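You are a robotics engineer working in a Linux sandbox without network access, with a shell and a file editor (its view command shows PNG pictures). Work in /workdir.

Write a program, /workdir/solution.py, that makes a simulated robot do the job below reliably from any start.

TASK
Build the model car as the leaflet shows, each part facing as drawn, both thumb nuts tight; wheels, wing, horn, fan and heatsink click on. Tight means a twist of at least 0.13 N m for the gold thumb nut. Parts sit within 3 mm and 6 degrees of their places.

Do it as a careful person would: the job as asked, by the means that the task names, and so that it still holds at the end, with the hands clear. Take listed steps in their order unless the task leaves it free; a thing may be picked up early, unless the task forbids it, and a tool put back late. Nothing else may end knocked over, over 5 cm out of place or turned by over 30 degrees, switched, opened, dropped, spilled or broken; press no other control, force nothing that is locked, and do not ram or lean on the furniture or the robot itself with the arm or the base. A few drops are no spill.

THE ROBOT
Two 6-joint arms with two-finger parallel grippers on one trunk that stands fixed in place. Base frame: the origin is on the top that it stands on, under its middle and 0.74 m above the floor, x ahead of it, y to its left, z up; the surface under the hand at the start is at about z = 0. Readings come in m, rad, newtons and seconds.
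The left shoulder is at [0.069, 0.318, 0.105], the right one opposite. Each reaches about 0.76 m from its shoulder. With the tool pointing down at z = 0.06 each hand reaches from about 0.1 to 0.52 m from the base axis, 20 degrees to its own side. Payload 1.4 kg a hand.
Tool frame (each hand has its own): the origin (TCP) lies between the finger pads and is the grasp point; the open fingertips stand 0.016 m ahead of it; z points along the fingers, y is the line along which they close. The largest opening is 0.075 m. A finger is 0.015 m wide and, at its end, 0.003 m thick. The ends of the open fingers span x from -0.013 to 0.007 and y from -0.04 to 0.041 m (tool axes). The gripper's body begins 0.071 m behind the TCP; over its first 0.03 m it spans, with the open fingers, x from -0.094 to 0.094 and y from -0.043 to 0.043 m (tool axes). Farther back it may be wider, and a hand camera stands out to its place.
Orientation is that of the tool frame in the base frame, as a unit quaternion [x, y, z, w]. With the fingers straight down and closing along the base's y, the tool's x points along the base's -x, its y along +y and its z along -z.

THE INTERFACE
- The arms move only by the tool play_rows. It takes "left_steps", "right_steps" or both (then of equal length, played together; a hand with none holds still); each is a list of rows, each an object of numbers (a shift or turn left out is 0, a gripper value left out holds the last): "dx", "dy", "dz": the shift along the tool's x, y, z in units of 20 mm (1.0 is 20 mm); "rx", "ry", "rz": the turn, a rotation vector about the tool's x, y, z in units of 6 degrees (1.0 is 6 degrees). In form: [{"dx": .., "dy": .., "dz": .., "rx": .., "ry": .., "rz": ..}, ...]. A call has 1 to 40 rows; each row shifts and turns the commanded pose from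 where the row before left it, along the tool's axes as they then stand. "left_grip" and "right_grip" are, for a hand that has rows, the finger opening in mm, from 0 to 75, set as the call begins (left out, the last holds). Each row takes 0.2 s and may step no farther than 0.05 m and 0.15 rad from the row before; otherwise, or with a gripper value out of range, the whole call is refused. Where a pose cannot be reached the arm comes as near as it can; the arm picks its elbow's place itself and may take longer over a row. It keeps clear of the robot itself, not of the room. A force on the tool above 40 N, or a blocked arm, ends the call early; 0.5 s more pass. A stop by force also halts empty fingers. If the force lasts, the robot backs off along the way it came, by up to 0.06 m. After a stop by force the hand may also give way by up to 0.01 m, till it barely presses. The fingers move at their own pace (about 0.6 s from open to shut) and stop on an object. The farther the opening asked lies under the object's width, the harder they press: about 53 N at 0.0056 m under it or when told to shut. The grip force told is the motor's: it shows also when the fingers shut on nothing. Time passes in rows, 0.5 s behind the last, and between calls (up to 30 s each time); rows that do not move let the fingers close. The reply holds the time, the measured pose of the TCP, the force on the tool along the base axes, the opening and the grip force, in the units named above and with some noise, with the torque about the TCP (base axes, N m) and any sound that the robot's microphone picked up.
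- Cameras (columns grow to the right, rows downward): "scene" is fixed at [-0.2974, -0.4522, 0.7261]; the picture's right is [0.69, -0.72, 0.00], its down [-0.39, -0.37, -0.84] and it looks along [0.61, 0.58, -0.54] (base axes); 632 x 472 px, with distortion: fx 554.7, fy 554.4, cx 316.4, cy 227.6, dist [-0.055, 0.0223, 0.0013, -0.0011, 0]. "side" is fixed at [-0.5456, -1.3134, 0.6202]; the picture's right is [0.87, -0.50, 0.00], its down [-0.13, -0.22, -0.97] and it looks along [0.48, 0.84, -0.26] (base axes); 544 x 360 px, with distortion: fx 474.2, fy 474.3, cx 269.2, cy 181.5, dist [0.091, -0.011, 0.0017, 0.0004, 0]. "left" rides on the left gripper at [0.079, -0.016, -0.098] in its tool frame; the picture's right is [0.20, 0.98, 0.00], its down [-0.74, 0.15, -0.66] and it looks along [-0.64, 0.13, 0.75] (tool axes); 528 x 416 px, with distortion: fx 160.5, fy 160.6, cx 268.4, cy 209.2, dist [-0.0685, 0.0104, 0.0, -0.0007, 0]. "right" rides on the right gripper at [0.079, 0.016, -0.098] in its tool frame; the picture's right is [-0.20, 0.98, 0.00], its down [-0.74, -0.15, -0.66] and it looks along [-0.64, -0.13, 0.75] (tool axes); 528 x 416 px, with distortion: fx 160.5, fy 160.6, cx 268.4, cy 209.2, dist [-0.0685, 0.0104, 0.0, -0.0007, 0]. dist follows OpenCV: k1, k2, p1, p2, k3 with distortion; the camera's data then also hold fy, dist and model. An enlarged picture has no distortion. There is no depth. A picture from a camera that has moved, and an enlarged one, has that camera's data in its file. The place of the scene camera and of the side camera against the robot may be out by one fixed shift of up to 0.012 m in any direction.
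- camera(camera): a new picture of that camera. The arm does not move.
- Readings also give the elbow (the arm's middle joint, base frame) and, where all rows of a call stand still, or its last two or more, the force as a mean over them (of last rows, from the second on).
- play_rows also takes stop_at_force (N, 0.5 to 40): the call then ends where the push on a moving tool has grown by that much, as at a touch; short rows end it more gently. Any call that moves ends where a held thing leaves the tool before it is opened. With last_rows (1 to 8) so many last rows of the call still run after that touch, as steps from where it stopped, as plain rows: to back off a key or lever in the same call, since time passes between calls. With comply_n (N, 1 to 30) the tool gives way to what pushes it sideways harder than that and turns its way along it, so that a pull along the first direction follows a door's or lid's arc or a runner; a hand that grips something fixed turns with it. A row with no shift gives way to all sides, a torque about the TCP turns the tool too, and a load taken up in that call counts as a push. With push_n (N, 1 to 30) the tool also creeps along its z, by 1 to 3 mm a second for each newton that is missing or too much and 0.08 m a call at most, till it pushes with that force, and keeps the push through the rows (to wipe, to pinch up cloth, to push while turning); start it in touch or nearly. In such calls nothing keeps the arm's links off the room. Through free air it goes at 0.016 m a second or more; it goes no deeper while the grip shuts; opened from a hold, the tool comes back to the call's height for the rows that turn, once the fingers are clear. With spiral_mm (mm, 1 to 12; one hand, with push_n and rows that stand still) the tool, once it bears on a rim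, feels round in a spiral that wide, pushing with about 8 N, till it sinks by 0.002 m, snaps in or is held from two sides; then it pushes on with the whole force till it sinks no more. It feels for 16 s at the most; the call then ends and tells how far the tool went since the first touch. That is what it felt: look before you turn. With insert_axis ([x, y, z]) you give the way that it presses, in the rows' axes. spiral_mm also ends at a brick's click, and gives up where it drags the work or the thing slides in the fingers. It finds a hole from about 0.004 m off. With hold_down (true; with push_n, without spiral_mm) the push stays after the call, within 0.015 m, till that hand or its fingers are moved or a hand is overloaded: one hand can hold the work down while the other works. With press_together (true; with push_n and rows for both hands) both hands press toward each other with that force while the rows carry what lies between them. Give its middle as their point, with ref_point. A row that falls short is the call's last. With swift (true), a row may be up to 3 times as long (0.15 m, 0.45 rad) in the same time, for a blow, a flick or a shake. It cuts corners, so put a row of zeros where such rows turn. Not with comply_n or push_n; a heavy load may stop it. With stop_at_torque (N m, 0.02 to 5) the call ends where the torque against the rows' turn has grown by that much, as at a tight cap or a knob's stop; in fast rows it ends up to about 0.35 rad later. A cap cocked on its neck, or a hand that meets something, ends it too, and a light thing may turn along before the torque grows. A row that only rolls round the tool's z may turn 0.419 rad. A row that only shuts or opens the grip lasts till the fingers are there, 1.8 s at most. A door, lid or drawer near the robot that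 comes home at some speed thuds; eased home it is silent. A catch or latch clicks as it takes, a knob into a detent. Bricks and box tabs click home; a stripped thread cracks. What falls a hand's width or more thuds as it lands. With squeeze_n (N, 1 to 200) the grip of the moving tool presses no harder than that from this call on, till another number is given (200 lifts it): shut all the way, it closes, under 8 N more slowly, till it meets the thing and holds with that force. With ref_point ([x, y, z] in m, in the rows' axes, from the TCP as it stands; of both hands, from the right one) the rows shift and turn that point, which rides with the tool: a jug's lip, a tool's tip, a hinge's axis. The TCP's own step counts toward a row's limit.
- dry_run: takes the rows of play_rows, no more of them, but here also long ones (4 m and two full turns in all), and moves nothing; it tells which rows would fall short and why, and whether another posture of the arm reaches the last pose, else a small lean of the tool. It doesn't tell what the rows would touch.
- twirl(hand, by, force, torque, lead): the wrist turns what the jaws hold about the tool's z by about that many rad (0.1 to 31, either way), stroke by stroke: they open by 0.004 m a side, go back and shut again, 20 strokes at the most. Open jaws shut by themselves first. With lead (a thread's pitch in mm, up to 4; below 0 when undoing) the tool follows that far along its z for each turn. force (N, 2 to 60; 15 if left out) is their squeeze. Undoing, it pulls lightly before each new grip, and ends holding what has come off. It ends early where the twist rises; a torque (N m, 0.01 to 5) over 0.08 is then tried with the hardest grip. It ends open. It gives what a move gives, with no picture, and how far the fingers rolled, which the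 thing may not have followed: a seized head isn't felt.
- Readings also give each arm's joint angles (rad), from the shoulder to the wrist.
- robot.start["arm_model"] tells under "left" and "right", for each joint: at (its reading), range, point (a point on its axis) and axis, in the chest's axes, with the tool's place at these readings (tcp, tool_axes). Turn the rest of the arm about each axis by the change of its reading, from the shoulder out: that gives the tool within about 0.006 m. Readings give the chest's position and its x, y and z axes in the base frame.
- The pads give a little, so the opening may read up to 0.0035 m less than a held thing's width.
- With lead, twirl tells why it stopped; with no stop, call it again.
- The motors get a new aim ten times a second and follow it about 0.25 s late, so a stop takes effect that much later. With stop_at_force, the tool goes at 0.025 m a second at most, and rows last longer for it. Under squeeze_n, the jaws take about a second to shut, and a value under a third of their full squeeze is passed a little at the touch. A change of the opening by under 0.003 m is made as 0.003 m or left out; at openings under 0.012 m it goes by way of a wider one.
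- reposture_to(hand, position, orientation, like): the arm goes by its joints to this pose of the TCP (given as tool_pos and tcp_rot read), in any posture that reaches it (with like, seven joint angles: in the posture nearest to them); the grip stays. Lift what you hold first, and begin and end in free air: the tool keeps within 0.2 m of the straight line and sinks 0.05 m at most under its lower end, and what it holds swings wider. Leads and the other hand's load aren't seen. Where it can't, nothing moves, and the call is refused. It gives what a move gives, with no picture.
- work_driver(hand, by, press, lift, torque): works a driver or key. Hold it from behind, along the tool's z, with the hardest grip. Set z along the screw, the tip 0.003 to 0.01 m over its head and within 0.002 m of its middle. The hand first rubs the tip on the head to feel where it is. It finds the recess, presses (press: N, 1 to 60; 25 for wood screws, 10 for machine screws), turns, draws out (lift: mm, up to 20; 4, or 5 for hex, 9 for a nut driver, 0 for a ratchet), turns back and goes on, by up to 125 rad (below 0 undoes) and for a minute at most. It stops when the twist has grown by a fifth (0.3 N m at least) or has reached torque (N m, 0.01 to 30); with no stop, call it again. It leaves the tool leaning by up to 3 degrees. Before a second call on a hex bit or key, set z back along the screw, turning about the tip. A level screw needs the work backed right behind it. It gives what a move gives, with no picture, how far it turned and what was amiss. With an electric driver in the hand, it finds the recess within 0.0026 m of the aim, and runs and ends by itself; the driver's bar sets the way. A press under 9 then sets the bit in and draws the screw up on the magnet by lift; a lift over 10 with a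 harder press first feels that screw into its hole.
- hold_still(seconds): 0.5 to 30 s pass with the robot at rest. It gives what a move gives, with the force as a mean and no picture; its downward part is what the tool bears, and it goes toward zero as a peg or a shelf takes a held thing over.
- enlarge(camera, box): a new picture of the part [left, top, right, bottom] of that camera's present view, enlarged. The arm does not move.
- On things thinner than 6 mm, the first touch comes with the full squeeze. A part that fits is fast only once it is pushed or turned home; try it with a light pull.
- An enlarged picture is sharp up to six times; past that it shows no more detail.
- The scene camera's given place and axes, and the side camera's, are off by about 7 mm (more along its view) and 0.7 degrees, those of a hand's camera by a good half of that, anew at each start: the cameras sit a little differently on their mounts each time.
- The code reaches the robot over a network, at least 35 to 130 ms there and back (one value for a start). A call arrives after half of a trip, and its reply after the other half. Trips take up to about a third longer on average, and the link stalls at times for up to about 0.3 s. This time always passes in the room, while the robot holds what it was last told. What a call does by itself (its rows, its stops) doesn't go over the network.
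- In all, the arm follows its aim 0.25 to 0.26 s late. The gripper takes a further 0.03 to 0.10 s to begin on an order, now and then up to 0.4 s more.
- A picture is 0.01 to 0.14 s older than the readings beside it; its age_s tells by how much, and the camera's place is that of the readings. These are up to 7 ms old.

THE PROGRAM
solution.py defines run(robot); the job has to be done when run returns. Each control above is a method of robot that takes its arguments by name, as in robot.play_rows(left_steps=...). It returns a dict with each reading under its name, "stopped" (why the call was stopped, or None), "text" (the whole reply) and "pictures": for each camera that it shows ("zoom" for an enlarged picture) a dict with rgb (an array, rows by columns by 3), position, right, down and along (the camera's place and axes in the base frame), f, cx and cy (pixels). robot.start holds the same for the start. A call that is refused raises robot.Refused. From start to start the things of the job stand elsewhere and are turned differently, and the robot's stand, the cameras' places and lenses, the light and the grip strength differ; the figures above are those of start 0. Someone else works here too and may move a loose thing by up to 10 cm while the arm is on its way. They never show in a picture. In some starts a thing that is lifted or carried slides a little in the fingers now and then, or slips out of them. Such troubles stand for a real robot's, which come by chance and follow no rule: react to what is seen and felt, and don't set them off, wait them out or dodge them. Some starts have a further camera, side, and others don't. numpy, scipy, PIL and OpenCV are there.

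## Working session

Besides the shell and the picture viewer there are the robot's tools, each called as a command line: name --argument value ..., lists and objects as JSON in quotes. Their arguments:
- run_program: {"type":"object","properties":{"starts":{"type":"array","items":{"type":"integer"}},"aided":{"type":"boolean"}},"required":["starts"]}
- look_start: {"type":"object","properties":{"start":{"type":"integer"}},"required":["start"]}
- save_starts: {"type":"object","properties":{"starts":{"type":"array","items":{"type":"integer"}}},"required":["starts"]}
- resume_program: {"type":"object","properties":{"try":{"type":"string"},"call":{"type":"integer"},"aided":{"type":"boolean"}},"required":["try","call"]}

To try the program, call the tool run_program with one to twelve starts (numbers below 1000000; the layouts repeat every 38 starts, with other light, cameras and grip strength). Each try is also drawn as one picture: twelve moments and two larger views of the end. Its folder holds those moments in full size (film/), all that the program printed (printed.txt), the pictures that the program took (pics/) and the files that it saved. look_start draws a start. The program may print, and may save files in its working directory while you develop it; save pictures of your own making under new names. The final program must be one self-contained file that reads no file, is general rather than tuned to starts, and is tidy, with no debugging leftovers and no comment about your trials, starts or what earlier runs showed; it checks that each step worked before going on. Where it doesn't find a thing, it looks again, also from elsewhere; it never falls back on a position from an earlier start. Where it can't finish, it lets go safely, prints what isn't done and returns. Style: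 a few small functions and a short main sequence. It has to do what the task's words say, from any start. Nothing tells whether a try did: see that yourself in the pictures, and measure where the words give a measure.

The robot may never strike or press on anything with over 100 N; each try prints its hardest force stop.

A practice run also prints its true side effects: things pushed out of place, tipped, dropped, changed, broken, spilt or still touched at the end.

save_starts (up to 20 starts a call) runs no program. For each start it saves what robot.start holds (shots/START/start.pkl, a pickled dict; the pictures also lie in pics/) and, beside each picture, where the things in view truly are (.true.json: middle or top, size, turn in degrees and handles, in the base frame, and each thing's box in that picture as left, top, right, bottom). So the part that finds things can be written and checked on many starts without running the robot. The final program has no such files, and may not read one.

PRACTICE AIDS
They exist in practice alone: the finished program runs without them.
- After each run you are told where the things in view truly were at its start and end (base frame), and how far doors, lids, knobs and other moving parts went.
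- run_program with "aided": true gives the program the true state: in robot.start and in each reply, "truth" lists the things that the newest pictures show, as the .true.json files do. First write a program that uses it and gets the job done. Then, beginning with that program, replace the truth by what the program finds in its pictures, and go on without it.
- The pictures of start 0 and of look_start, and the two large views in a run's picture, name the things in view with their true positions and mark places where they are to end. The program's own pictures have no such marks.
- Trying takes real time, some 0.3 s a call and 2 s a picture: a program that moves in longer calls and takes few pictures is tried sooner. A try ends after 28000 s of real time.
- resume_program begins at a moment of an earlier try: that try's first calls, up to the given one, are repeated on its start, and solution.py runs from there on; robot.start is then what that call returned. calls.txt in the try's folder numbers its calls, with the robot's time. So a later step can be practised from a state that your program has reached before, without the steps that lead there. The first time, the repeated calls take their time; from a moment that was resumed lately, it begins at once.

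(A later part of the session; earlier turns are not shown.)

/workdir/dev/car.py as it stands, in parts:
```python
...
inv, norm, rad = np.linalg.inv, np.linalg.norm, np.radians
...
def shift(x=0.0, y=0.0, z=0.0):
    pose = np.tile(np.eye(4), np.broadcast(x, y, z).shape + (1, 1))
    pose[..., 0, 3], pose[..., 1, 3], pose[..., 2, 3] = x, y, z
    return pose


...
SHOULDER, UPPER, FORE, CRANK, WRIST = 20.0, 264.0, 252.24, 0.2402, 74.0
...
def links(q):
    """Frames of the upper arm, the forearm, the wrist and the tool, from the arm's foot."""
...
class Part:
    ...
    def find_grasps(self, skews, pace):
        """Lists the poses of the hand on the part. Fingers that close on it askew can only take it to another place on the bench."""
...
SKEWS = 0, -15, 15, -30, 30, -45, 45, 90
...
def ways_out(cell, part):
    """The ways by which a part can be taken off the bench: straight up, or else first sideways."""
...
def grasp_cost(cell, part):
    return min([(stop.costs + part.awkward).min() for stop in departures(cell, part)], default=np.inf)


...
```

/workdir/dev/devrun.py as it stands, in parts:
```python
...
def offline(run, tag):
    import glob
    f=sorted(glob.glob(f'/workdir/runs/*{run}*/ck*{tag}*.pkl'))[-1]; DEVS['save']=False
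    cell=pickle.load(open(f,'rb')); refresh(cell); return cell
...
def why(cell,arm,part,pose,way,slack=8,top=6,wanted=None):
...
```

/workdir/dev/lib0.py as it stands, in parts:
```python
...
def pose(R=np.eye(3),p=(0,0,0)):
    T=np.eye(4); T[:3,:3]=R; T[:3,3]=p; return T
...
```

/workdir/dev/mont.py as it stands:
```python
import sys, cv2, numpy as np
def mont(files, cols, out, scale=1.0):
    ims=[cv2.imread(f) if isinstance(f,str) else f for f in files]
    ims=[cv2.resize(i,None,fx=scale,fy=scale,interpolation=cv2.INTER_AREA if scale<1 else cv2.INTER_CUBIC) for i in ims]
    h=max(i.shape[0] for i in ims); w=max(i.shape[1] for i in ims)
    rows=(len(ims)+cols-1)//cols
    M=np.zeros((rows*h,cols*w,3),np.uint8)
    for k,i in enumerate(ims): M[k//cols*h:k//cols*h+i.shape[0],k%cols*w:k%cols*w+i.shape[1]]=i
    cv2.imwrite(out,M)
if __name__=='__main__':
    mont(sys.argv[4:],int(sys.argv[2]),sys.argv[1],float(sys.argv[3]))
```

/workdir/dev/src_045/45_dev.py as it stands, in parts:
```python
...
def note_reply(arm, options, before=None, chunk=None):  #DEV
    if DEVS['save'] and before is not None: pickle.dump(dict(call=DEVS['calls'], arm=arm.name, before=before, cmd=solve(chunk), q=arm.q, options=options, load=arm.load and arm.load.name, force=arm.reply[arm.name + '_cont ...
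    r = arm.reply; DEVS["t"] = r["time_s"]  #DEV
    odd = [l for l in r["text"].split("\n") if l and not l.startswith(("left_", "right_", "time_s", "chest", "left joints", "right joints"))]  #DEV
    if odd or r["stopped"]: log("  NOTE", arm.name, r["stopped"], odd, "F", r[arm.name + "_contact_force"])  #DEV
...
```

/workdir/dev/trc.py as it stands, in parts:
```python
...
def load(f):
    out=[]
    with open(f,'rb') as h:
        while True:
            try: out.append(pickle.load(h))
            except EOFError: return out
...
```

```bash
cd /workdir; grep -n "FITTED\|TROUBLE\|GIVEUP\|NOTE\|PUSHED" runs/046_start145/log.txt | cut -c1-210 | sed 's/  */ /g' | head -70
```

```text
101:[172 t282 c89] TROUBLE no grasp takes the thumb nut to its seat
121:[207 t344 c97] FITTED servo
140:[246 t388 c101] FITTED receiver
160:[298 t443 c107] FITTED speed controller
183:[335 t491 c119] FITTED motor
202:[378 t532 c124] FITTED battery
223:[418 t576 c130] NOTE right None ['heard: snap'] F [0.2, 0.5, 17.1]
225:[423 t581 c130] FITTED fan
265:[516 t684 c141] NOTE right None ['heard: snap'] F [-1.4, -1.3, 17.1]
267:[521 t689 c141] FITTED horn
287:[562 t733 c145] NOTE right None ['heard: snap'] F [1.9, -4.9, 19.1]
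289:[567 t738 c145] FITTED heatsink
321:[649 t842 c160] FITTED bumper
366:[768 t1018 c199] FITTED strap
458:[1124 t1469 c220] GIVEUP thumb nut
461:[1127 t1481 c224] NOTE right None ['heard: thud, thud'] F [0.6, 2.3, -6.5]
467:[1148 t1506 c227] NOTE left None ['the left forearm leant on something, up to 5 N'] F [-1.5, 9.3, -3.1]
471:[1156 t1519 c228] NOTE left None ['the left forearm leant on something, up to 5 N'] F [-0.6, -2.5, -3.8]
472:[1160 t1524 c228] NOTE right None ['heard: thud, thud'] F [0.3, -0.4, 1.9]
479:[1176 t1541 c232] PUSHED? 0.14 [ 0.56 10.23 -0.05 -0.03 0.01 -0.02]
484:[1178 t1548 c237] PUSHED? 0.16 [ 0.87 9.86 -0.07 -0.02 0.04 0.07]
492:[1193 t1566 c242] PUSHED? 0.12 [ 0.24 8.78 -0.26 -0.04 0.04 -0.22]
498:[1197 t1575 c247] PUSHED? 0.15 [-0.12 9.61 -0.25 -0.04 0. -0.32]
501:[1200 t1579 c248] PUSHED? 0.15 [ 0.78 20.46 -0.2 -0.03 -0. 0.07]
503:[1200 t1579 c249] TROUBLE the thumb nut is not on its seat
618:[1416 t1868 c285] TROUBLE the thumb nut is nowhere to be seen
658:[1500 t1992 c299] TROUBLE the thumb nut is not where it was
750:[1694 t2287 c331] TROUBLE the thumb nut is nowhere to be seen
751:[1694 t2287 c332] GIVEUP thumb nut
```

```bash
cd /workdir; N=110 W=170 dev/at 046_start145 826 1160 | sed 's/INSPECT thumb nut/INS/' | head -100
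```

```text
[828] slid? 0.56 0.67 [0.17 -0.2 1.54 0.12 -6.29 -0.01]
[828] in hand 0.56 [0.02 -0.12 0.09 -0.28 -0.67 0.02]
[830] in hand 0.66 [0.58 0.03 0.36 0.14 -3.2 -0.04]
[832] aligned [-0.19 0.2 12.99 0.14 -0.06 0.11]
[833] entering [-0.63 0.24 10.06 -0.06 0.08 -0.14]
[835] bore 5 moved [-0.71 0.43 -0.84] 0.31 F [-0.2, 0.2, 3.2]
[837] in hand 0.7 [-0.28 -0.05 0.24 0.09 -0.28 0.01]
[837] pushed [0.64 -0.63 3.43 -0.37 -0.35 0.01]
[841] INS [0.5 0.51 0.51] 0.68 [0.02 -0.08 4.4 0.67 -0.97 -0.18]
[850] INS [0.48 0.49 0.48] 0.67 [0.93 -0.16 3.39 0.55 -0.11 -0.27]
[852] stroke 0 False [0.1] 20.7
[859] INS [0.49 0.48 0.48] 0.67 [0.94 -0.38 2.63 0.44 -0.3 0.33]
[861] stroke 1 False [0.06] 20.8
[867] INS [0.45 0.47 0.48] 0.67 [0.64 -0.33 2.45 -0.42 -0.02 0.25]
[869] stroke 2 False [0.09] 21.1
[876] INS [0.44 0.43 0.43] 0.61 [0.95 -0.4 1.57 0.23 -0.21 0.42]
[878] stroke 3 False [0.07] 20.8
[885] INS [0.47 0.46 0.47] 0.65 [1.1 -0.14 0.54 0.37 -0.18 0.47]
[887] stroke 4 False [0.13] 20.7
[894] INS [0.45 0.43 0.43] 0.6 [1.43 -0.51 -0.21 -0.36 -0.79 0.33]
[932] stroke 5 True [0.01 0.07 0.06 0.11 0.06 0.09 0.06 0.07 0.1 0.1 0.05 0.08 0.01 0.07 0.07 0.04 0.13 0.04 0.06 0.01 0.08 0.05 0.13 0.05 0.07 0.05 0.04 0.04 0.09 0.09 0
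[940] INS [0.41 0.41 0.41] 0.57 [1.37 -0.51 -0.73 -0.6 -0.92 0.25]
[978] stroke 6 True [0.06 0.03 0.09 0.12 0.06 0.09 0.06 0.07 0.09 0.09 0.07 0.03 0.06 0.06 0.11 0.11 0.1 0.1 0.06 0.06 0.08 0.11 0.06 0.09 0.1 0.09 0.09 0.09 0.09 0.08 0.
[986] INS [0.44 0.43 0.42] 0.6 [1.49 -0.42 -1.23 -0.16 -0.78 0. ]
[1024] stroke 7 True [0.13 0.09 0.06 0.07 0.04 0.07 0.06 0.08 0.06 0.1 0.11 0.06 0.08 -0.03 0.05 0.04 -0.05 0.09 0.1 0.07 0.11 0.11 0.04 0.08 0.1 0.08 0.1 0.06 0.05 0.06 
[1032] INS [0.44 0.47 0.44] 0.65 [0.75 -0.34 -1.06 0.34 0.07 -0.09]
[1070] stroke 8 True [0.13 0.09 0.06 0.1 0.07 0.06 0.01 0.03 0.07 0.1 0.04 0.1 0.09 0. 0.02 0.07 0.07 0.09 0.09 0.06 0.06 0.05 0.08 0.06 0.09 0.08 0.01 0.05 0.04 0.05 0.0
[1077] INS [0.42 0.41 0.42] 0.6 [0.39 -0.29 -0.87 -0.54 -0.21 -0.08]
[1115] stroke 9 True [0.05 0.03 0.09 0.1 0.06 0.11 0.05 0.06 0.09 0.11 0.07 0.11 0.06 0.09 0.08 0.05 0.06 -0.01 0.05 0.03 0.09 0.06 0.11 0.08 0.11 0.08 0.07 0.02 0.08 -0.
[1122] INS [0.44 0.42 0.43] 0.6 [1.04 -0.39 -2.29 0.39 -0.24 -0.02]
[1124] CRASH Traceback (most recent call last):
[1124] GIVEUP thumb nut
[1126] plan thumb nut left total 8.11 [-202.43 9.22] way [0. 0. 38.] width 22.0 tilt 0.0 skew 0.0 cost 3.41
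[1127] NOTE right None ['heard: thud, thud'] F [0.6, 2.3, -6.5]
[1135] look thumb nut [0.5 0.49 0.46] [0.71 1.76 -0.6 -0.13 -0.13 1.51] at [-160.05 430.36 -0.6 -0.15 -0.1 -21.38]
[1139] look thumb nut [0.43 0.43 0.43] [0.33 -0. -0.32 -0.02 -0.01 1.19] at [-159.74 430.23 -0.92 -0.18 -0.1 -20.19]
[1143] gripped 20.5 of 22.0 opening 46.0 [-0.81 -0.1 -1.19]
[1145] slid? 0.48 0.51 [-0.43 0. 0.81 -0.39 -0.62 0.02]
[1145] in hand 0.48 [-0.5 -0.19 -0.9 0.14 5.52 0.04]
[1148] NOTE left None ['the left forearm leant on something, up to 5 N'] F [-1.5, 9.3, -3.1]
[1151] crept 3 {} moved [-0.42 -0.44 -4.72] F [1.3, -1.1, 3.5]
[1155] plan thumb nut right total 3.4 seat way [0. 0. 38.] width 22.0 tilt 0.0 skew 0.0 cost 3.4
[1156] NOTE left None ['the left forearm leant on something, up to 5 N'] F [-0.6, -2.5, -3.8]
[1160] NOTE right None ['heard: thud, thud'] F [0.3, -0.4, 1.9]
```

View /workdir/runs/046_start145/film.png

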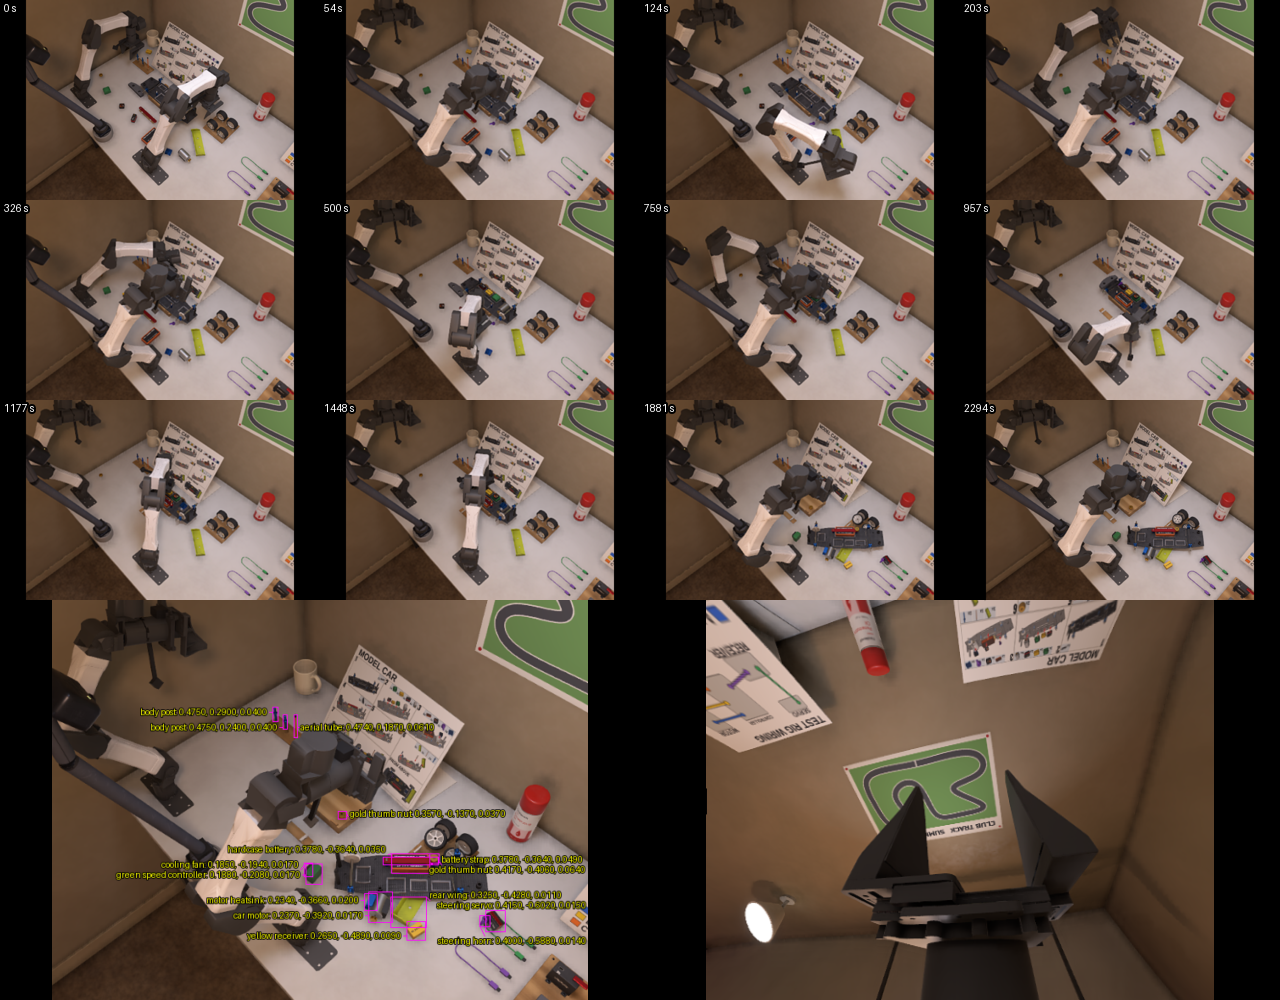

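```bash
cd /workdir; grep -A22 "CRASH" runs/046_start145/log.txt | cut -c1-220 | head -40; grep -c CRASH runs/046*/log.txt; grep -h -A25 CRASH runs/046*/log.txt | grep "Error\|Refused" | cut -c1-250
```

```text
[1124 t1469 c220] CRASH Traceback (most recent call last):
  File "/tmp/frozen/015411/devrun.py", line 28, in guard
    try: return f(*a)
                ~^^^^
  File "/tmp/frozen/015411/car.py", line 2082, in install
    persist(cell, part, False)
    ~~~~~~~^^^^^^^^^^^^^^^^^^^
  File "/tmp/frozen/015411/car.py", line 2058, in persist
    secure(cell, part)
    ~~~~~~^^^^^^^^^^^^
  File "/tmp/frozen/015411/car.py", line 1957, in secure
    part.fast = dict(thread=screw, pinch=pinch).get(part.fastening, poke)(cell, part)
                ~~~~~~~~~~~~~~~~~~~~~~~~~~~~~~~~~~~~~~~~~~~~~~~~~~~~~~~~~^^^^^^^^^^^^
  File "/tmp/frozen/015411/car.py", line 1914, in screw
    ran = arm.play(chunk)
  File "/tmp/frozen/015411/car.py", line 793, in play
    self.take(self.robot.play_rows(**self.rows(chunk), **options))
              ~~~~~~~~~~~~~~~~~~~~^^^^^^^^^^^^^^^^^^^^^^^^^^^^^^^
  File "/tmp/frozen/015411/devrun.py", line 16, in g
    return f(**a)
           ~~~~~~~~~~~~^^
runs/046_start134/log.txt:0
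runs/046_start135/log.txt:2
runs/046_start136/log.txt:0
runs/046_start137/log.txt:0
runs/046_start138/log.txt:0
runs/046_start139/log.txt:0
runs/046_start140/log.txt:0
runs/046_start141/log.txt:0
runs/046_start142/log.txt:0
runs/046_start143/log.txt:0
runs/046_start144/log.txt:0
runs/046_start145/log.txt:1
Refused: row 1 steps farther than a row can; nothing moved
Refused: row 1 steps farther than a row can; nothing moved
```

```bash
cd /workdir; sed -i 's/"left joints", "right joints"))\]/"left joints", "right joints", "stops so far"))]/' dev/src/45_dev.py; sed -i 's/grep -v "${X:-suspect/grep -v "stops so far" | grep -v "${X:-suspect/' dev/at; grep -A32 "CRASH" runs/046_start135/log.txt | tail -12 | cut -c1-150; echo; N=75 W=150 dev/at 046_start135 1330 1604 | grep -v "in hand\|bore" | tail -60
```

```text
    ~~~~~~~^^^^^^^^^^^^^^^^^^^
  File "/tmp/frozen/015411/car.py", line 1631, in measure
    cell.sight(arm, picture)
    ~~~~~~~~~~^^^^^^^^^^^^^^
  File "/tmp/frozen/015411/car.py", line 1019, in sight
    guesses = [HERE] + [pose for _, pose in search(picture, CHASSIS, turn("z", rad([0, -2, 2])), 22, others)]
                                            ~~~~~~^^^^^^^^^^^^^^^^^^^^^^^^^^^^^^^^^^^^^^^^^^^^^^^^^^^^^^^^^^
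  File "/tmp/frozen/015411/car.py", line 559, in search
    tones = cv2.resize(logarithm(picture.tones(0.7 * pitch)), None, fx=1 / pitch, fy=1 / pitch, interpolation=cv2.INTER_AREA)
cv2.error: OpenCV(4.12.0) /io/opencv/modules/imgproc/src/resize.cpp:4214: error: (-215:Assertion failed) !dsize.empty() in function 'resize'



[1334] PUSHED? 0.33 [4.58 0.06 0.38 -0.05 0.03 0.73]
[1337] PUSHED? 0.32 [1.9 -1.61 -1.24 0.12 0.2 -0.38]
[1350] PUSHED? 0.29 [1.37 -2.45 -0.92 0.09 0.15 -0.8 ]
[1350] felt [-0.63 1.62 6.51] further -8.82 ray [0.49 -0.2 -0.85]
[1353] PUSHED? 0.31 [0.97 -1.74 -0.6 0.07 0.14 -0.66]
[1356] PUSHED? 0.33 [0.28 -2.03 -0.46 0.04 0.1 -0.78]
[1367] felt [0.65 -4.8 16.66] further 3.17 ray [0.51 -0.2 -0.84]
[1370] PUSHED? 0.35 [-0.12 -1.66 -0.74 0.07 0.14 -0.55]
[1372] PUSHED? 0.32 [0.89 -2.68 -0.84 0.08 0.14 -0.44]
[1377] aligned [0.24 0.02 16.24 -0.1 -0.08 -0.12]
[1381] entering [0.96 0.38 12.22 0.05 -0.09 -0.08]
[1385] PUSHED? 0.29 [0.01 -3. -0.35 0.03 0.05 -1.02]
[1385] pushed [0.46 0.35 1.06 -0.14 0.95 -0.13]
[1389] PUSHED? 0.36 [0.64 -1.88 -0.69 0.04 0.15 -0.19]
[1389] INSPECT body post [0.72 0.71 0.7 0.73] 0.72 [0.35 0.38 1.93 -2.03 3.75 -0.3 ]
[1392] PUSHED? 0.39 [-1.75 0.82 0.65 -0.09 0.06 -0.21]
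[1392] INSPECT body post [1.35 1.36 1.37 1.31] 0.7 [-0.78 0.14 2.61 -2.14 3.94 0.38]
[1392] FITTED body post
[1392] plan wheel right total 7.48 seat way [0. 0. 38.] width 25.0 tilt 90.0 skew 0.0 cost 7.48
[1399] look wheel [0.1 0.61] [-0.96 1.32 -11.62 0.76 -0.39 1.25] at [74.12 -289.48 33.42 11.36 -90.02 -10.25]
[1402] look wheel [0.79 0.79] [-0.28 0.45 -0.74 0.38 0.01 -0.03] at [74.86 -288.97 33.26 11.68 -90.04 -9.97]
[1408] gripped 24.3 of 25.0 opening 49.0 [-0.99 -0.22 -1.4 ]
[1414] PUSHED? 0.28 [3.37 1.65 0.5 0.01 -0.07 -0.96]
[1416] PUSHED? 0.3 [3.44 2.44 0.45 0.11 -0.06 -0.57]
[1424] aligned [-0.17 -0.14 16.44 -0.08 -0.19 -0.07]
[1427] entering [-0.55 0.21 14.13 -0.02 -0.12 0.11]
[1431] PUSHED? 0.34 [3.42 0.81 1.31 0.19 -0.05 -0.91]
[1431] pushed [-1.15 -2.14 9.74 -0.28 0.22 0.43]
[1436] PUSHED? 0.34 [3.86 0.3 1.47 0.27 -0.04 -1.04]
[1436] pushed [-0.61 -3.35 9.87 -0.32 0.46 0.55]
[1437] crept 5 {'spiral_mm': 3} moved [8.4 -3.12 -0.06] F [-12.8, -3.2, 1.6]
[1439] PUSHED? 0.33 [3.09 -0.6 1.5 0.31 0.09 -1.07]
[1439] pushed [0.14 -7.03 13.34 -5.58 13.74 1.78]
[1443] PUSHED? 0.32 [2.56 1.83 1.29 0.25 0.03 -0.72]
[1448] PUSHED? 0.32 [3.9 2.57 -0.03 0.04 0.1 -0.73]
[1450] aligned [-0.12 -0.27 17.4 0.05 0.17 0.32]
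[1454] entering [-0.78 -0.37 13.25 -0.13 0.01 0.01]
[1458] PUSHED? 0.33 [3.59 1.15 1.47 0.21 -0.1 -0.94]
[1458] pushed [-0.57 -2.91 10.23 -0.08 0.34 0.71]
[1463] PUSHED? 0.33 [3.6 0.53 1.39 0.26 -0.09 -1.11]
[1463] pushed [0.39 -4.18 10.22 -0.56 0.62 1.17]
[1467] PUSHED? 0.31 [3.52 2.66 0.29 0.08 0.04 -0.81]
[1473] PUSHED? 0.28 [3.39 2.59 0.53 0.1 -0.04 -0.93]
[1482] aligned [-1.15 -0.71 17.32 0.03 0.08 0.2 ]
```

```bash
cd /workdir; grep "CMP thumb" runs/046_start134/log.txt runs/046_start139/log.txt | cut -c1-200; N=45 W=170 dev/at 046_start134 225 470 | grep -v "in hand\|bore"; ls runs/046_start134 | grep "nut" | head -30 | tr '\n' ' '
```

```text
runs/046_start134/log.txt:[184 t272 c72] CMP thumb nut [ 1.89 -1.06 -0.59] 6.11
runs/046_start134/log.txt:[184 t272 c72] CMP thumb nut [-0.66 -0.77 -0.29] 0.4
runs/046_start139/log.txt:[154 t222 c55] CMP thumb nut [ 1.45 -0.48 -1.06] 3.03
runs/046_start139/log.txt:[154 t222 c55] CMP thumb nut [ 0.23  0.53 -0.54] 2.3
[229] crept 3 {} moved [1.37 2.42 -2.51] F [-0.2, -1.8, 2.3]
[263] drag thumb nut left 64.54 push [-38.64 -10.35 0. ] z [0.81 -0. -0.59]
[263] dislodge thumb nut inf 64.54
[267] look thumb nut [0. 0. -0.03] [3.29 0.3 1.62 -0.01 0.04 -0.09] at [260.15 281.99 1.62 -0. 0.04 -4.2 ]
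[267] TROUBLE the thumb nut is not where it was
[283] dislodge thumb nut 6.21 inf
[283] plan thumb nut left total 10.44 [-161.64 -180.15] way [0. 0. 38.] width 22.0 tilt 42.0 skew 0.0 cost 9.17
[289] look thumb nut [0.37 0.38 0.31] [2.71 -1. -2.16 -0.33 1.25 -0.06] at [254.69 279.89 -2.16 -0.54 1.18 19.13]
[290] ease [-0.96 3.65 6.23]
[290] TROUBLE something is in the way of the left hand
[291] dislodge thumb nut 10.11 inf
[291] plan thumb nut left total 11.77 [-174.17 -182.02] way [0. 0. 38.] width 22.0 tilt 42.0 skew 0.0 cost 11.83
[297] look thumb nut [0.35 0.34 0.34] [0.3 0.7 -1.63 -0.16 0.94 -0.75] at [254.74 280.66 -1.63 -0.32 0.91 18.38]
[298] ease [0.66 1.38 4.94]
[301] ease [-0.82 2.63 7.73]
[301] TROUBLE something is in the way of the left hand
[303] drag thumb nut left 63.52 push [-34.64 -20. 0. ] z [0.81 -0. -0.59]
[303] dislodge thumb nut inf 63.52
[307] look thumb nut [0.36 0.36 0.33] [-2.88 1.18 0.31 0.1 -0.29 4.06] at [251.64 280.87 0.31 0.14 -0.27 22.43]
[313] pressed [-1.36 -0.22 -6.58]
[315] dragged [-36.03 -20.2 -17.61] [-34.64 -20. 0. ]
[425] drag thumb nut left 56.93 push [-57.96 -15.53 0. ] z [0.65 0.17 -0.74]
[425] dislodge thumb nut inf 56.93
[428] look thumb nut [0.17 0.17 0.11] [-1.14 -2.77 0.38 -0.08 -0.23 0.04] at [244.03 276.06 0.38 -0.09 -0.23 -7.01]
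[428] TROUBLE the thumb nut is not where it was
[445] dislodge thumb nut 3.67 inf
[445] plan thumb nut left total 8.28 [-103.45 -188.99] way [0. 0. 38.] width 22.0 tilt 42.0 skew 0.0 cost 4.85
[451] look thumb nut [0.15 0.16 0.14] [2.79 0.8 0.67 -0.06 -0.01 0.21] at [245.92 277.96 0.67 -0.06 -0.02 12.11]
[451] TROUBLE the thumb nut is not where it was
ck0263_hard_thumb_nut.pkl ck0283_hard_thumb_nut.pkl ck0291_hard_thumb_nut.pkl ck0303_hard_thumb_nut.pkl ck0425_hard_thumb_nut.pkl ck0445_hard_thumb_nut.pkl ck0596_hard_thumb_nut.pkl ck0695_hard_thumb_nut.pkl ck0785_hard_thumb_nut.pkl ck1468_hard_thumb_nut.pkl ck1475_hard_thumb_nut.pkl ck1679_hard_thumb_nut.pkl ck1812_hard_thumb_nut.pkl ck2038_done_thumb_nut.pkl ck2061_over_thumb_nut.pkl ck2076_placed_thumb_nut.pkl ck2191_done_thumb_nut.pkl v021_yellow_thumb_nut_0.68.jpg v021_yellow_thumb_nut_0.68.pkl v077_yellow_thumb_nut_0.00.jpg v077_yellow_thumb_nut_0.00.pkl v080_yellow_thumb_nut_0.00.jpg v080_yellow_thumb_nut_0.00.pkl v082_yellow_thumb_nut_0.00.jpg v082_yellow_thumb_nut_0.00.pkl v083_yellow_thumb_nut_0.00.jpg v083_yellow_thumb_nut_0.00.pkl v085_yellow_thumb_nut_0.00.jpg v085_yellow_thumb_nut_0.00.pkl v086_yellow_thumb_nut_0.00.jpg 
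```

```bash
cd /workdir; ls runs/046_start134 | grep "look_thumb\|drag" | grep jpg | head -12 | tr '\n' ' '; d=runs/046_start134; python3 dev/mont.py /tmp/a.png 4 0.6 $(ls $d/v*look_thumb*.jpg $d/v*drag*.jpg | sort | head -8); N=45 W=170 dev/at 046_start139 150 225 | grep -v "in hand\|bore"
```

```text
v122_look_thumb_nut.jpg v130_look_thumb_nut.jpg v131_look_thumb_nut.jpg v132_look_thumb_nut.jpg v133_drag.jpg v134_drag.jpg v184_look_thumb_nut.jpg v194_look_thumb_nut.jpg v256_look_thumb_nut.jpg v292_look_thumb_nut.jpg v330_look_thumb_nut.jpg v512_look_thumb_nut.jpg [154] dislodge fan 13.31 inf
[154] plan fan left total 13.06 [-178.54 -170.87] way [0. 0. 38.] width 34.0 tilt 48.0 skew -30.0 cost 14.86
[160] look fan [0.42 0.42 0.39] [0.18 1.65 -0.08 -0.09 -0.03 -0.27] at [166.52 465.96 -0.08 -0.08 -0.03 7.47]
[165] look fan [0.22 0.23 0.19] [0.36 -0.2 1.31 -0. -0.2 0.2 ] at [166.9 465.81 1.23 -0.08 -0.23 7.66]
[175] gripped 26.7 of 34.0 opening 58.0 [0.77 1.24 2.31]
[176] askew 0.35 [0.19 1.3 -0.58 0.71 -0.04 61.53] -30.0
[179] slid? 0.53 0.55 [0.19 -0.06 -0.41 0.18 -0.13 0.12]
[183] crept 3 {} moved [1.15 -2.23 -0.33] F [-0.3, -0.6, 2.7]
[186] drag bumper left 17.85 push [36.23 135.23 0. ] z [-0. 0. -1.]
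[186] stroke bumper left 40.11 push [-40. 0. 0.] entry [0. 80. 0.] grasp [0. 58.2 16. ] along -0.0
[186] dislodge bumper inf 17.85
[191] look bumper [0.61 0.61 0.59] [0.54 0.35 0.2 0.3 0.35 -0.25] at [-61.81 152.13 0.2 0.53 -0.04 -107.38]
[194] pressed [-0.86 -0.2 -1.77]
[196] dragged [36.19 138.7 -1.69] [36.23 135.23 0. ]
[206] drag thumb nut left 43.28 push [-17.32 10. 0. ] z [0.48 -0.13 -0.87]
[206] stroke thumb nut left 54.88 push [17.32 10. 0. ] entry [0. 0. 0.] grasp [-0. -3.28 15.77] along 1.0
[206] dislodge thumb nut inf 43.28
[209] look thumb nut [0.48 0.49 0.49] [-0.91 0.69 -0.77 0.12 -0.08 0.78] at [189.6 251.28 -0.77 0.12 -0.09 -3.19]
[213] pressed [2.15 -0.36 -3.9 ]
[215] dragged [-11.94 5.06 -6.79] [-17.32 10. 0. ]
[220] TROUBLE the thumb nut is nowhere to be seen
[220] plan servo left total 2.45 seat way [0. 0. 38.] width 40.0 tilt 12.0 skew 0.0 cost 2.45
```

View /tmp/a.png

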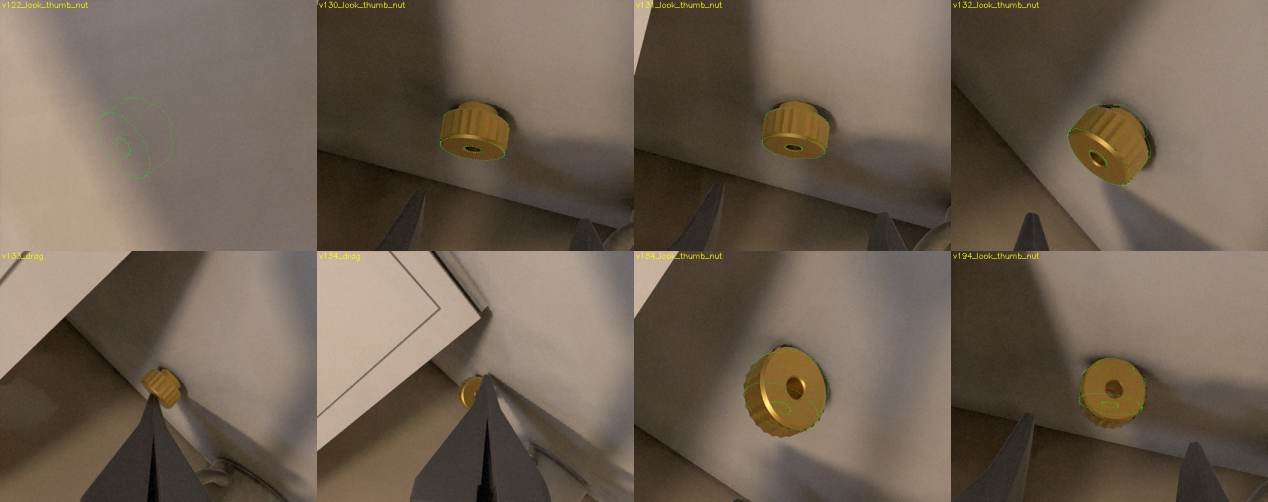

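```bash
cd /workdir; cat > dev/tr.py <<'F'
import sys,pickle,glob
from devrun import *
d=sorted(glob.glob(f'/workdir/runs/*{sys.argv[1]}*'))[-1]; a,b=int(sys.argv[2]),int(sys.argv[3])
f=open(d+'/trace.pkl','rb')
while True:
    try: r=pickle.load(f)
    except EOFError: break
    if a<=r['call']<=b:
        c=r['cmd'][-1]; print(r['call'],r['arm'],len(r['cmd']),'q',np.degrees(r['q']).round(1),'cmd-q',np.degrees(c-r['q']).round(1),'d',(links(r['q'])[3]-links(c)[3])[:3,3].round(1),'F',r['force'],r['options'] or '',r['stopped'] or '')
F
cd dev; export OMP_NUM_THREADS=1; python3 tr.py 046_start134 283 302 | cut -c1-190; cat ../runs/046_start134/printed.txt | tail -30 | cut -c1-300
```

```text
286 left 5 q [24.9 42.8 63.5 32.5  1.3  5.9] cmd-q [-0.4 -0.8  0.9 -0.   0.8  0.1] d [ 0.4  6.5 -1.6] F [5.0, 5.0, 2.2] {'left_grip': 46.0} 
288 left 6 q [24.7 52.8 53.1 31.4  1.   5.7] cmd-q [-0.6  1.1 -0.4  0.9  1.  -0. ] d [-1.4  9.6 10.5] F [-5.1, -0.5, 1.3]  
290 left 2 q [24.8 54.1 50.8 32.5  1.   5.8] cmd-q [-0.3  1.2 -0.9  0.9  0.5 -0.2] d [-0.8  4.6  8.8] F [1.1, 0.5, 1.9]  
291 left 5 q [25.1 43.5 62.3 31.2  1.1  6. ] cmd-q [ 0.  -0.6  0.   0.5  0.2  0. ] d [ 1.5  0.8 -4. ] F [9.8, 3.2, 0.4]  
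294 left 7 q [24.7 41.9 63.5 33.3  1.7  5.9] cmd-q [-0.2  0.5 -0.5  0.1  0.3  0. ] d [-2.4  2.4  2.1] F [-2.9, -1.6, 0.2] {'left_grip': 46.0} 
296 left 6 q [24.3 53.2 51.8 33.   1.7  5.7] cmd-q [-0.3  1.2 -0.7  0.4  0.2 -0.2] d [-1.5  3.6  8.5] F [-10.5, -3.9, 0.4]  
298 left 2 q [24.5 55.2 48.4 34.6  1.8  5.8] cmd-q [-0.1  0.5  0.4 -0.1  0.3  0.2] d [0.6 2.8 7.4] F [-4.4, -2.0, 0.6]  
299 left 1 q [24.4 55.1 48.8 34.3  1.8  6. ] cmd-q [-0.1  0.5  0.6 -0.1  0.4  0. ] d [1.4 2.7 8.9] F [-4.4, -2.0, -0.8]  
300 left 1 q [24.4 55.1 48.9 34.1  1.8  6. ] cmd-q [-0.1  0.5  0.7  0.   0.4 -0.1] d [2.  3.5 9.9] F [-0.2, 0.5, 1.2]  
301 left 3 q [24.4 57.1 45.3 36.5  1.7  6.1] cmd-q [-0.2  0.7  0.6 -0.6  0.7  0. ] d [-0.7  3.7 10.3] F [4.9, 4.1, 2.6]  
302 left 6 q [24.8 44.6 59.3 34.8  1.9  6.2] cmd-q [ 0.1 -0.2 -0.4  0.4  0.2  0.3] d [ 0.2 -0.5 -3.7] F [6.0, 2.2, 0.4]  
```

View /workdir/runs/046_start134/film.png

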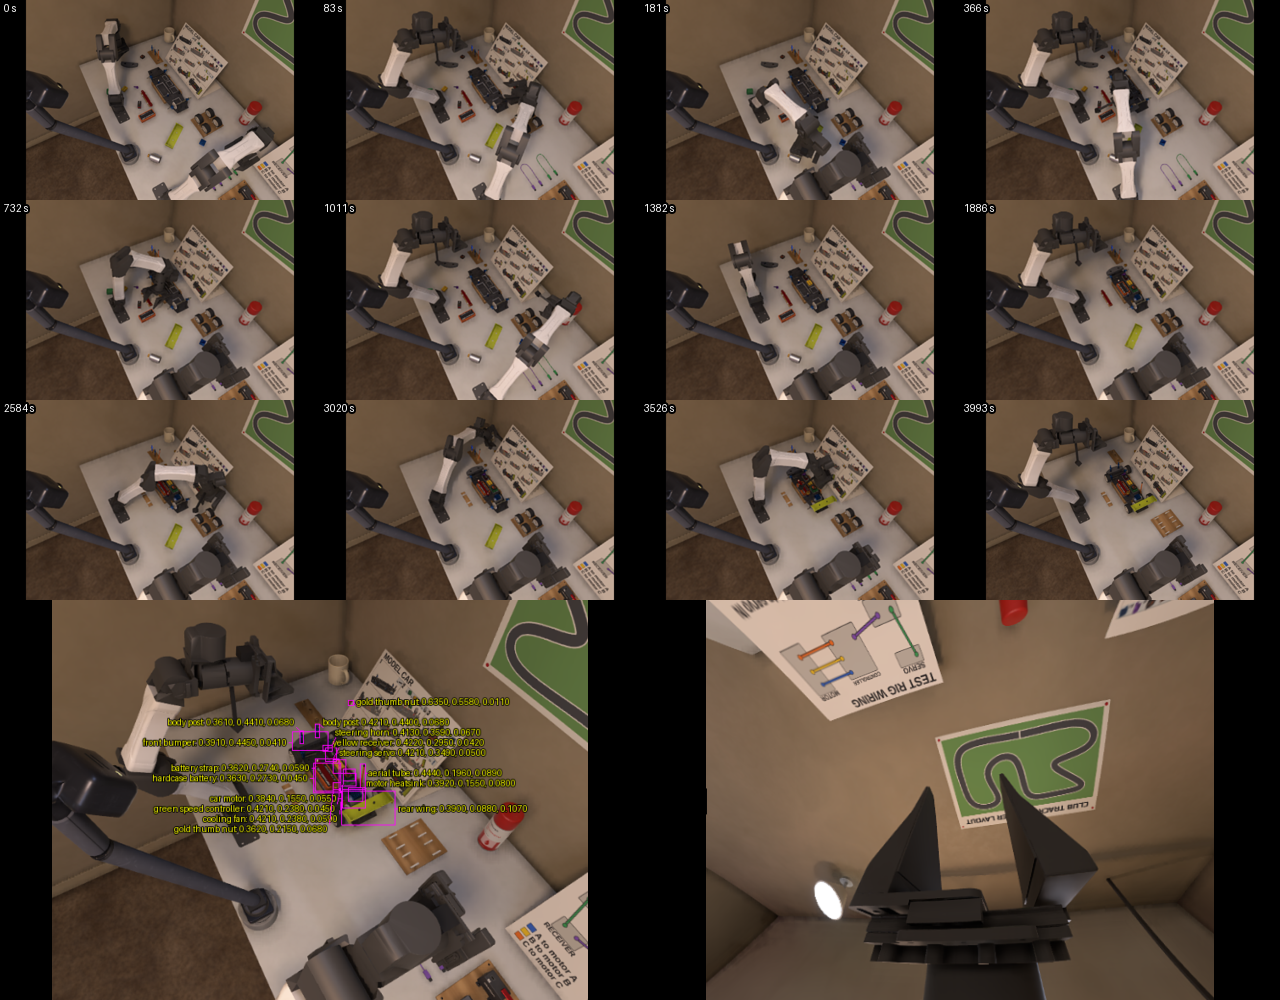

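```bash
cd /workdir/dev; cat > t29.py <<'F'
import sys,pickle,glob
from devrun import *
R=[]
for d in sorted(glob.glob('/workdir/runs/046*')):
    f=open(d+'/trace.pkl','rb')
    while True:
        try: r=pickle.load(f)
        except EOFError: break
        r['run']=d[-3:]
        if len(r['cmd'])>=2 and not r['stopped'] and not any(k in r['options'] for k in('push_n',)): R.append(r)
print(len(R))
q=np.array([r['q'] for r in R]); e=np.array([r['cmd'][-1]-r['q'] for r in R]); mv=np.array([r['q']-r['before'] for r in R]); last=np.array([r['cmd'][-1]-r['cmd'][-2] for r in R])
load=np.array([r['load'] is not None for r in R])
upper, fore, wrist, tool = links(q)
elbow, heel, hand = (norm(frame[..., :2, 3], axis=-1) for frame in (fore, wrist @ shift(z=-WRIST), tool @ shift(-44, 0, -90)))
L=np.stack([0*hand,(hand + 0.8 * heel + 0.8 * elbow) / 1000, (hand + 0.8 * heel - 1.8 * elbow) / 500, (hand - heel) / 150,np.sin(q[..., 4]),0*hand],-1)
for j in range(6):
    print('joint',j)
    lj=L[:,j] if j not in(0,5) else hand/500
    edges=np.nanquantile(lj,[0,.2,.5,.8,.95,1])
    for a,b in zip(edges,edges[1:]):
        s=''
        for sg in(1,-1):
            m=(lj>=a)&(lj<=b)&(sg*mv[:,j]>0.01)&(sg*last[:,j]>0.001)&~load&np.isfinite(e[:,j])
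            s+=f'  dir{sg:+d} n{m.sum():4d} '+str((1000*np.quantile(e[m,j],[.1,.5,.9])).round(1) if m.sum()>3 else '')
        print(f'  {a:.2f}..{b:.2f}',s)
F
python3 t29.py
```

```text
6777
joint 0
  0.07..0.51   dir+1 n 313 [-8.5  2.6 12.9]  dir-1 n 398 [-12.1  -2.   15.9]
  0.51..0.75   dir+1 n 255 [-1.2  2.   5.6]  dir-1 n 187 [-6.1 -2.2  1.3]
  0.75..0.94   dir+1 n 278 [-1.   2.   5.4]  dir-1 n 193 [-5.  -1.9  1.3]
  0.94..1.09   dir+1 n 158 [-1.1  1.8  5.4]  dir-1 n 135 [-4.5 -1.8  1. ]
  1.09..1.28   dir+1 n  41 [-0.8  1.6  4.8]  dir-1 n  54 [-4.4 -2.   0.1]
joint 1
  0.23..0.46   dir+1 n 233 [-1.7  2.5  7. ]  dir-1 n 539 [-9.3 -3.   2.9]
  0.46..0.74   dir+1 n 419 [-0.1  4.4  9.4]  dir-1 n 337 [-9.4 -4.6 -0.6]
  0.74..0.96   dir+1 n 506 [ 1.1  5.9 11.2]  dir-1 n 187 [-11.   -6.6  -1.4]
  0.96..1.09   dir+1 n 353 [-1.1  6.3 14.7]  dir-1 n  64 [-14.4  -6.6   0.5]
  1.09..1.26   dir+1 n 169 [ 0.1  7.1 17.9]  dir-1 n  27 [-14.1  -7.2   7.9]
joint 2
  -0.55..0.80   dir+1 n 690 [-1.9  3.3  8.3]  dir-1 n 283 [-11.   -4.3   5.4]
  0.80..0.91   dir+1 n 751 [-2.9  3.1  8.4]  dir-1 n 275 [-13.4  -4.8   2.4]
  0.91..1.01   dir+1 n 510 [-5.7  2.5 11.1]  dir-1 n 400 [-17.1  -5.2   4.9]
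  1.01..1.09   dir+1 n 188 [-6.9  1.3  9.6]  dir-1 n 262 [-18.9  -4.7   7.1]
  1.09..1.17   dir+1 n 117 [-7.9  1.9 11.2]  dir-1 n 106 [-20.2  -4.6   7.7]
joint 3
  -0.57..-0.00   dir+1 n 294 [-0.7  4.5  9.6]  dir-1 n 465 [-9.6 -4.7  0.5]
  -0.00..0.16   dir+1 n 312 [-1.4  5.2 11.5]  dir-1 n 656 [-9.7 -4.7  0.3]
  0.16..0.46   dir+1 n 330 [-3.6  4.8 13.9]  dir-1 n 769 [-10.4  -3.7   3.6]
  0.46..0.75   dir+1 n 192 [-3.2  3.1 13.7]  dir-1 n 486 [-10.5  -3.5   5.8]
  0.75..0.92   dir+1 n  96 [-2.2  4.8 10. ]  dir-1 n 163 [-11.   -4.    3.9]
joint 4
  -0.91..-0.18   dir+1 n  84 [0.4 4.  8.4]  dir-1 n 358 [-8.3 -4.2 -0.4]
  -0.18..-0.01   dir+1 n 119 [ 2.2  8.8 29.9]  dir-1 n 183 [-7.1 -3.1 13.2]
  -0.01..0.15   dir+1 n 216 [-12.4   2.5   6.7]  dir-1 n 166 [-17.9  -4.8   3.2]
  0.15..0.52   dir+1 n 272 [0.6 4.5 8.7]  dir-1 n 100 [-8.5 -4.6 -0.3]
  0.52..0.88   dir+1 n 142 [0.3 4.  7.8]  dir-1 n  14 [-8.2 -4.5 -0.5]
joint 5
  0.07..0.51   dir+1 n 392 [-2.8  2.9 10. ]  dir-1 n 383 [-8.3 -2.6  3. ]
  0.51..0.75   dir+1 n 369 [-0.8  4.6 10.7]  dir-1 n 335 [-7.5 -4.   0.9]
  0.75..0.94   dir+1 n 294 [-0.5  4.1  8.6]  dir-1 n 290 [-7.4 -3.5  0.7]
  0.94..1.09   dir+1 n 125 [-1.1  3.4  7.4]  dir-1 n 183 [-6.8 -3.3  1.1]
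  1.09..1.28   dir+1 n  37 [-0.6  2.6  6.6]  dir-1 n  61 [-7.7 -4.5 -0.6]
```

```bash
cd /workdir/dev; export OMP_NUM_THREADS=1; cat > t30.py <<'F'
import sys
from devrun import *
cell=offline(sys.argv[1],sys.argv[2]); name=sys.argv[3]
for p in cell.parts:
    if p.pose is not None and not p.placed and p.slot is None: print(p.name,p.pose[:3,3].round(),round(np.degrees(np.arctan2(p.pose[1,0],p.pose[0,0]))),end='; ')
print(); print('mounts',cell.mounts[:3,3])
for p in cell.parts:
    if p.name==name and p.pose is not None and not p.placed:
        p.find_grasps(SKEWS if len(p.folds)<5 else [0],6)
        print(p.pose[:3,3],'ways',[w[1].round() for w in ways_out(cell,p)][:3],grasp_cost(cell,p))
        for a in cell.arms: why(cell,a,p,p.pose,[[0,0,0],[0,0,1]],top=4)
F
python3 t30.py 046_start139 "0206_hard" "thumb nut" | cut -c1-600; python3 t30.py 046_start145 "0172_hard" "thumb nut" | cut -c1-600;  N=45 W=170 ./at 046_start145 150 172 | grep -v "in hand\|bore"; N=45 W=170 ./at 046_start145 649 700 | grep -v "in hand\|bore"
```

```text
servo [103.  21.   0.] 41; receiver [-135.  230.    0.] 151; speed controller [-259.  431.    0.] 44; motor [-280. -231.    0.] -29; battery [-219. -102.    0.] 111; fan [-177. -172.    0.] -93; horn [-227.  224.    0.] -63; heatsink [-121. -133.    0.] -17; bumper [-26. 279.   0.] -109; thumb nut [190. 251.   0.] -4; thumb nut [-137.  327.   -1.] 1; wing [-264. -344.    2.] -13; 
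mounts [-392.34 -232.59    0.  ]
[190.46 250.53   0.  ] ways [array([ 0.,  0., 38.])] inf
left reachable at 0: 399 all way: 398 of 4320
  room -0.4 tilt 48.0 step 1 ball 72 [  83.   -17.5 -103. ] CHASSIS [20. 36. 93.  5.  6.  8.] own 3.8
  room -0.8 tilt 48.0 step 0 ball 72 [  83.   -17.5 -103. ] TABLE [20. 37. 93.  5.  6.  8.] own 3.8
  room -1.5 tilt 48.0 step 0 ball 49 finger ROOM [17. 36. 93.  5. -8. -5.] own 3.8
  room -2.7 tilt 42.0 step 0 ball 74 [  15.     -5.25 -118.  ] aerial [24. 46. 72. 31. 27. 36.] own 3.8
right reachable at 0: 0 all way: 0 of 4320
[-136.77  326.54   -0.54] ways [array([ 0.,  0., 38.])] 2.1368886687514568
left reachable at 0: 972 all way: 971 of 4320
  room 6.4 tilt 0.0 step 0 ball 0 finger TABLE [50. 25. 98. 59. -1.  6.] own 3.8
  room 6.4 tilt 0.0 step 0 ball 1 finger TABLE [52. 25. 98. 59. -1. -7.] own 3.8
  room 6.4 tilt 0.0 step 0 ball 0 finger TABLE [49. 25. 99. 59. -1. 19.] own 3.8
  room 6.4 tilt 0.0 step 0 ball 1 finger TABLE [ 54.  24.  99.  59.  -1. -20.] own 3.9
right reachable at 0: 0 all way: 0 of 4320
servo [-217.   32.    0.] -60; receiver [-152.  193.    0.] -16; speed controller [-207.  297.    0.] 73; motor [-176. -306.    0.] 87; battery [-220. -114.    0.] 93; fan [-210.  148.    0.] 48; horn [ -78. -135.    0.] -28; heatsink [-210. -237.    0.] 23; bumper [-71. 185.   0.] -93; thumb nut [ -28. -140.    0.] 7; thumb nut [-161.  429.   -1.] 7; wing [ -65. -304.   -0.] -127; 
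mounts [-391.34   68.37    0.  ]
[ -28.35 -140.43    0.  ] ways [array([-46.,  39.,   2.]), array([-46., -39.,   2.]), array([-30., -52.,   2.])] inf
left reachable at 0: 309 all way: 309 of 4320
  room -5.2 tilt 36.0 step 1 ball 33 finger CHASSIS [-56.  58.  44.  45.  25.  37.] own 3.8
  room -6.3 tilt 36.0 step 0 ball 34 finger CHASSIS [-56.  58.  45.  44.  25.  37.] own 3.8
  room -6.6 tilt 36.0 step 0 ball 37 finger CHASSIS [-59.  50.  60.  29.   7.   8.] own 3.8
  room -6.6 tilt 36.0 step 1 ball 37 finger CHASSIS [-61.  50.  60.  29.  -3.  -6.] own 3.8
right reachable at 0: 1001 all way: 1001 of 4320
  room -3.5 tilt 6.0 step 1 ball 33 finger CHASSIS [ 23.  14. 111.  50.  -2. -60.] own 3.8
  room -3.6 tilt 0.0 step 1 ball 27 finger CHASSIS [ 27.  15. 111.  53.   3. -71.] own 3.8
  room -4.0 tilt 0.0 step 0 ball 49 finger CHASSIS [ 24.  19. 106.  54.   4. -43.] own 3.8
  room -5.1 tilt 0.0 step 0 ball 48 finger CHASSIS [ 26.  15. 112.  51.   3. -71.] own 3.8
[-161.38  429.01   -0.57] ways [array([ 0.,  0., 38.])] 2.135808931577455
left reachable at 0: 1277 all way: 1275 of 4320
  room 6.4 tilt 0.0 step 0 ball 0 finger TABLE [ 15. -10. 137.  49.   1.  24.] own 3.9
  room 6.4 tilt 0.0 step 0 ball 0 finger TABLE [ 12. -11. 138.  49.   1.  36.] own 3.8
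  room 6.4 tilt 0.0 step 0 ball 0 finger TABLE [ 10. -13. 139.  50.   1.  48.] own 3.8
  room 6.1 tilt 6.0 step 0 ball 4 finger TABLE [ 15. -16. 141.  47.   5.  39.] own 3.9
right reachable at 0: 203 all way: 203 of 4320
  room -12.7 tilt 54.0 step 0 ball 72 [  83.     15.46 -103.  ] TABLE [82. 70. 31. 27. 27. 19.] own 3.9
  room -12.7 tilt 54.0 step 0 ball 72 [  83.     15.46 -103.  ] TABLE [ 73.  67.  37.  22. -17. -15.] own 3.9
  room -15.4 tilt 54.0 step 0 ball 72 [  83.     15.46 -103.  ] TABLE [82. 71. 29. 27. 26. 19.] own 3.8
  room -15.4 tilt 54.0 step 0 ball 72 [  83.     15.46 -103.  ] TABLE [ 73.  68.  36.  22. -17. -15.] own 3.8
[152] look receiver [0.43 0.43 0.4 ] [-0.71 -1.53 -0.56 -0.05 0.28 -0.17] at [194.5 384.69 0.17 0.12 0.96 23.61]
[161] gripped 42.6 of 42.0 opening 55.0 [1.69 0.17 1.52]
[162] askew 0.47 [0.65 -0.19 0.67 -0.28 -0.47 0.48] 30.0
[163] slid? 0.41 0.43 [0.01 -0.09 0.02 -0.19 0.18 0.09]
[165] slid? 0.4 0.42 [0.64 -0.18 -0.32 -0.24 -0.66 0.68]
[169] crept 3 {} moved [1.11 -0.14 -2.34] F [-0.1, 1.4, 4.9]
[172] dislodge thumb nut inf inf
[172] TROUBLE no grasp takes the thumb nut to its seat
[172] plan servo left total 2.45 seat way [0. 0. 38.] width 40.0 tilt 12.0 skew 0.0 cost 2.45
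[649] INSPECT bumper [0.24 0.24 0.24 0.24] 0.62 [0.27 1.32 -0.46 0.53 -0.5 -0.21]
[649] FITTED bumper
[649] stroke thumb nut right 25.76 push [-96.59 25.88 0. ] entry [-48.15 -63.89 0. ] grasp [0. 59.28 15.77] along 0.37
[649] dislodge thumb nut inf 25.76
[652] look strap [0.7 0.71] [-0.4 1.27 0.11 -0.03 0.19 0.23] at [-144.6 -1.27 10.11 0.3 0.05 -179.77]
[660] look strap [0.59 0.59] [-0.1 0.11 0.04 0.12 0.2 0.09] at [-144.5 -1.38 10.16 0.62 -0.14 -179.68]
[666] gripped 16.0 of 17.0 opening 41.0 [-0.2 0.53 -1.12]
[672] rake 0 [0.52 0.12 -0.66 0.14 -0.17 -0.03]
[674] rake 1 [0.05 0.98 -0.55 0.24 0.07 -0.33]
[676] rake 2 [-1.45 -0.81 -0.7 0.26 0.11 -0.14]
[684] crept 3 {} moved [1.2 1.12 -2.65] F [0.6, -0.4, 4.7]
[691] stroke thumb nut right 32.9 push [-57.96 15.53 0. ] entry [-48.15 -63.89 0. ] grasp [0. 59.28 15.77] along 0.37
[691] dislodge thumb nut inf 32.9
[694] look strap [0.69 0.69] [-0.52 -0.29 -0.31 0.16 0.18 0.1 ] at [-144.83 0.03 10.1 -0.07 0.1 179.91]
[698] look strap [0.6 0.6] [0.05 0.68 0.11 0.13 0.18 -0.18] at [-144.89 -0.65 10.21 -0.36 0.31 179.74]
```

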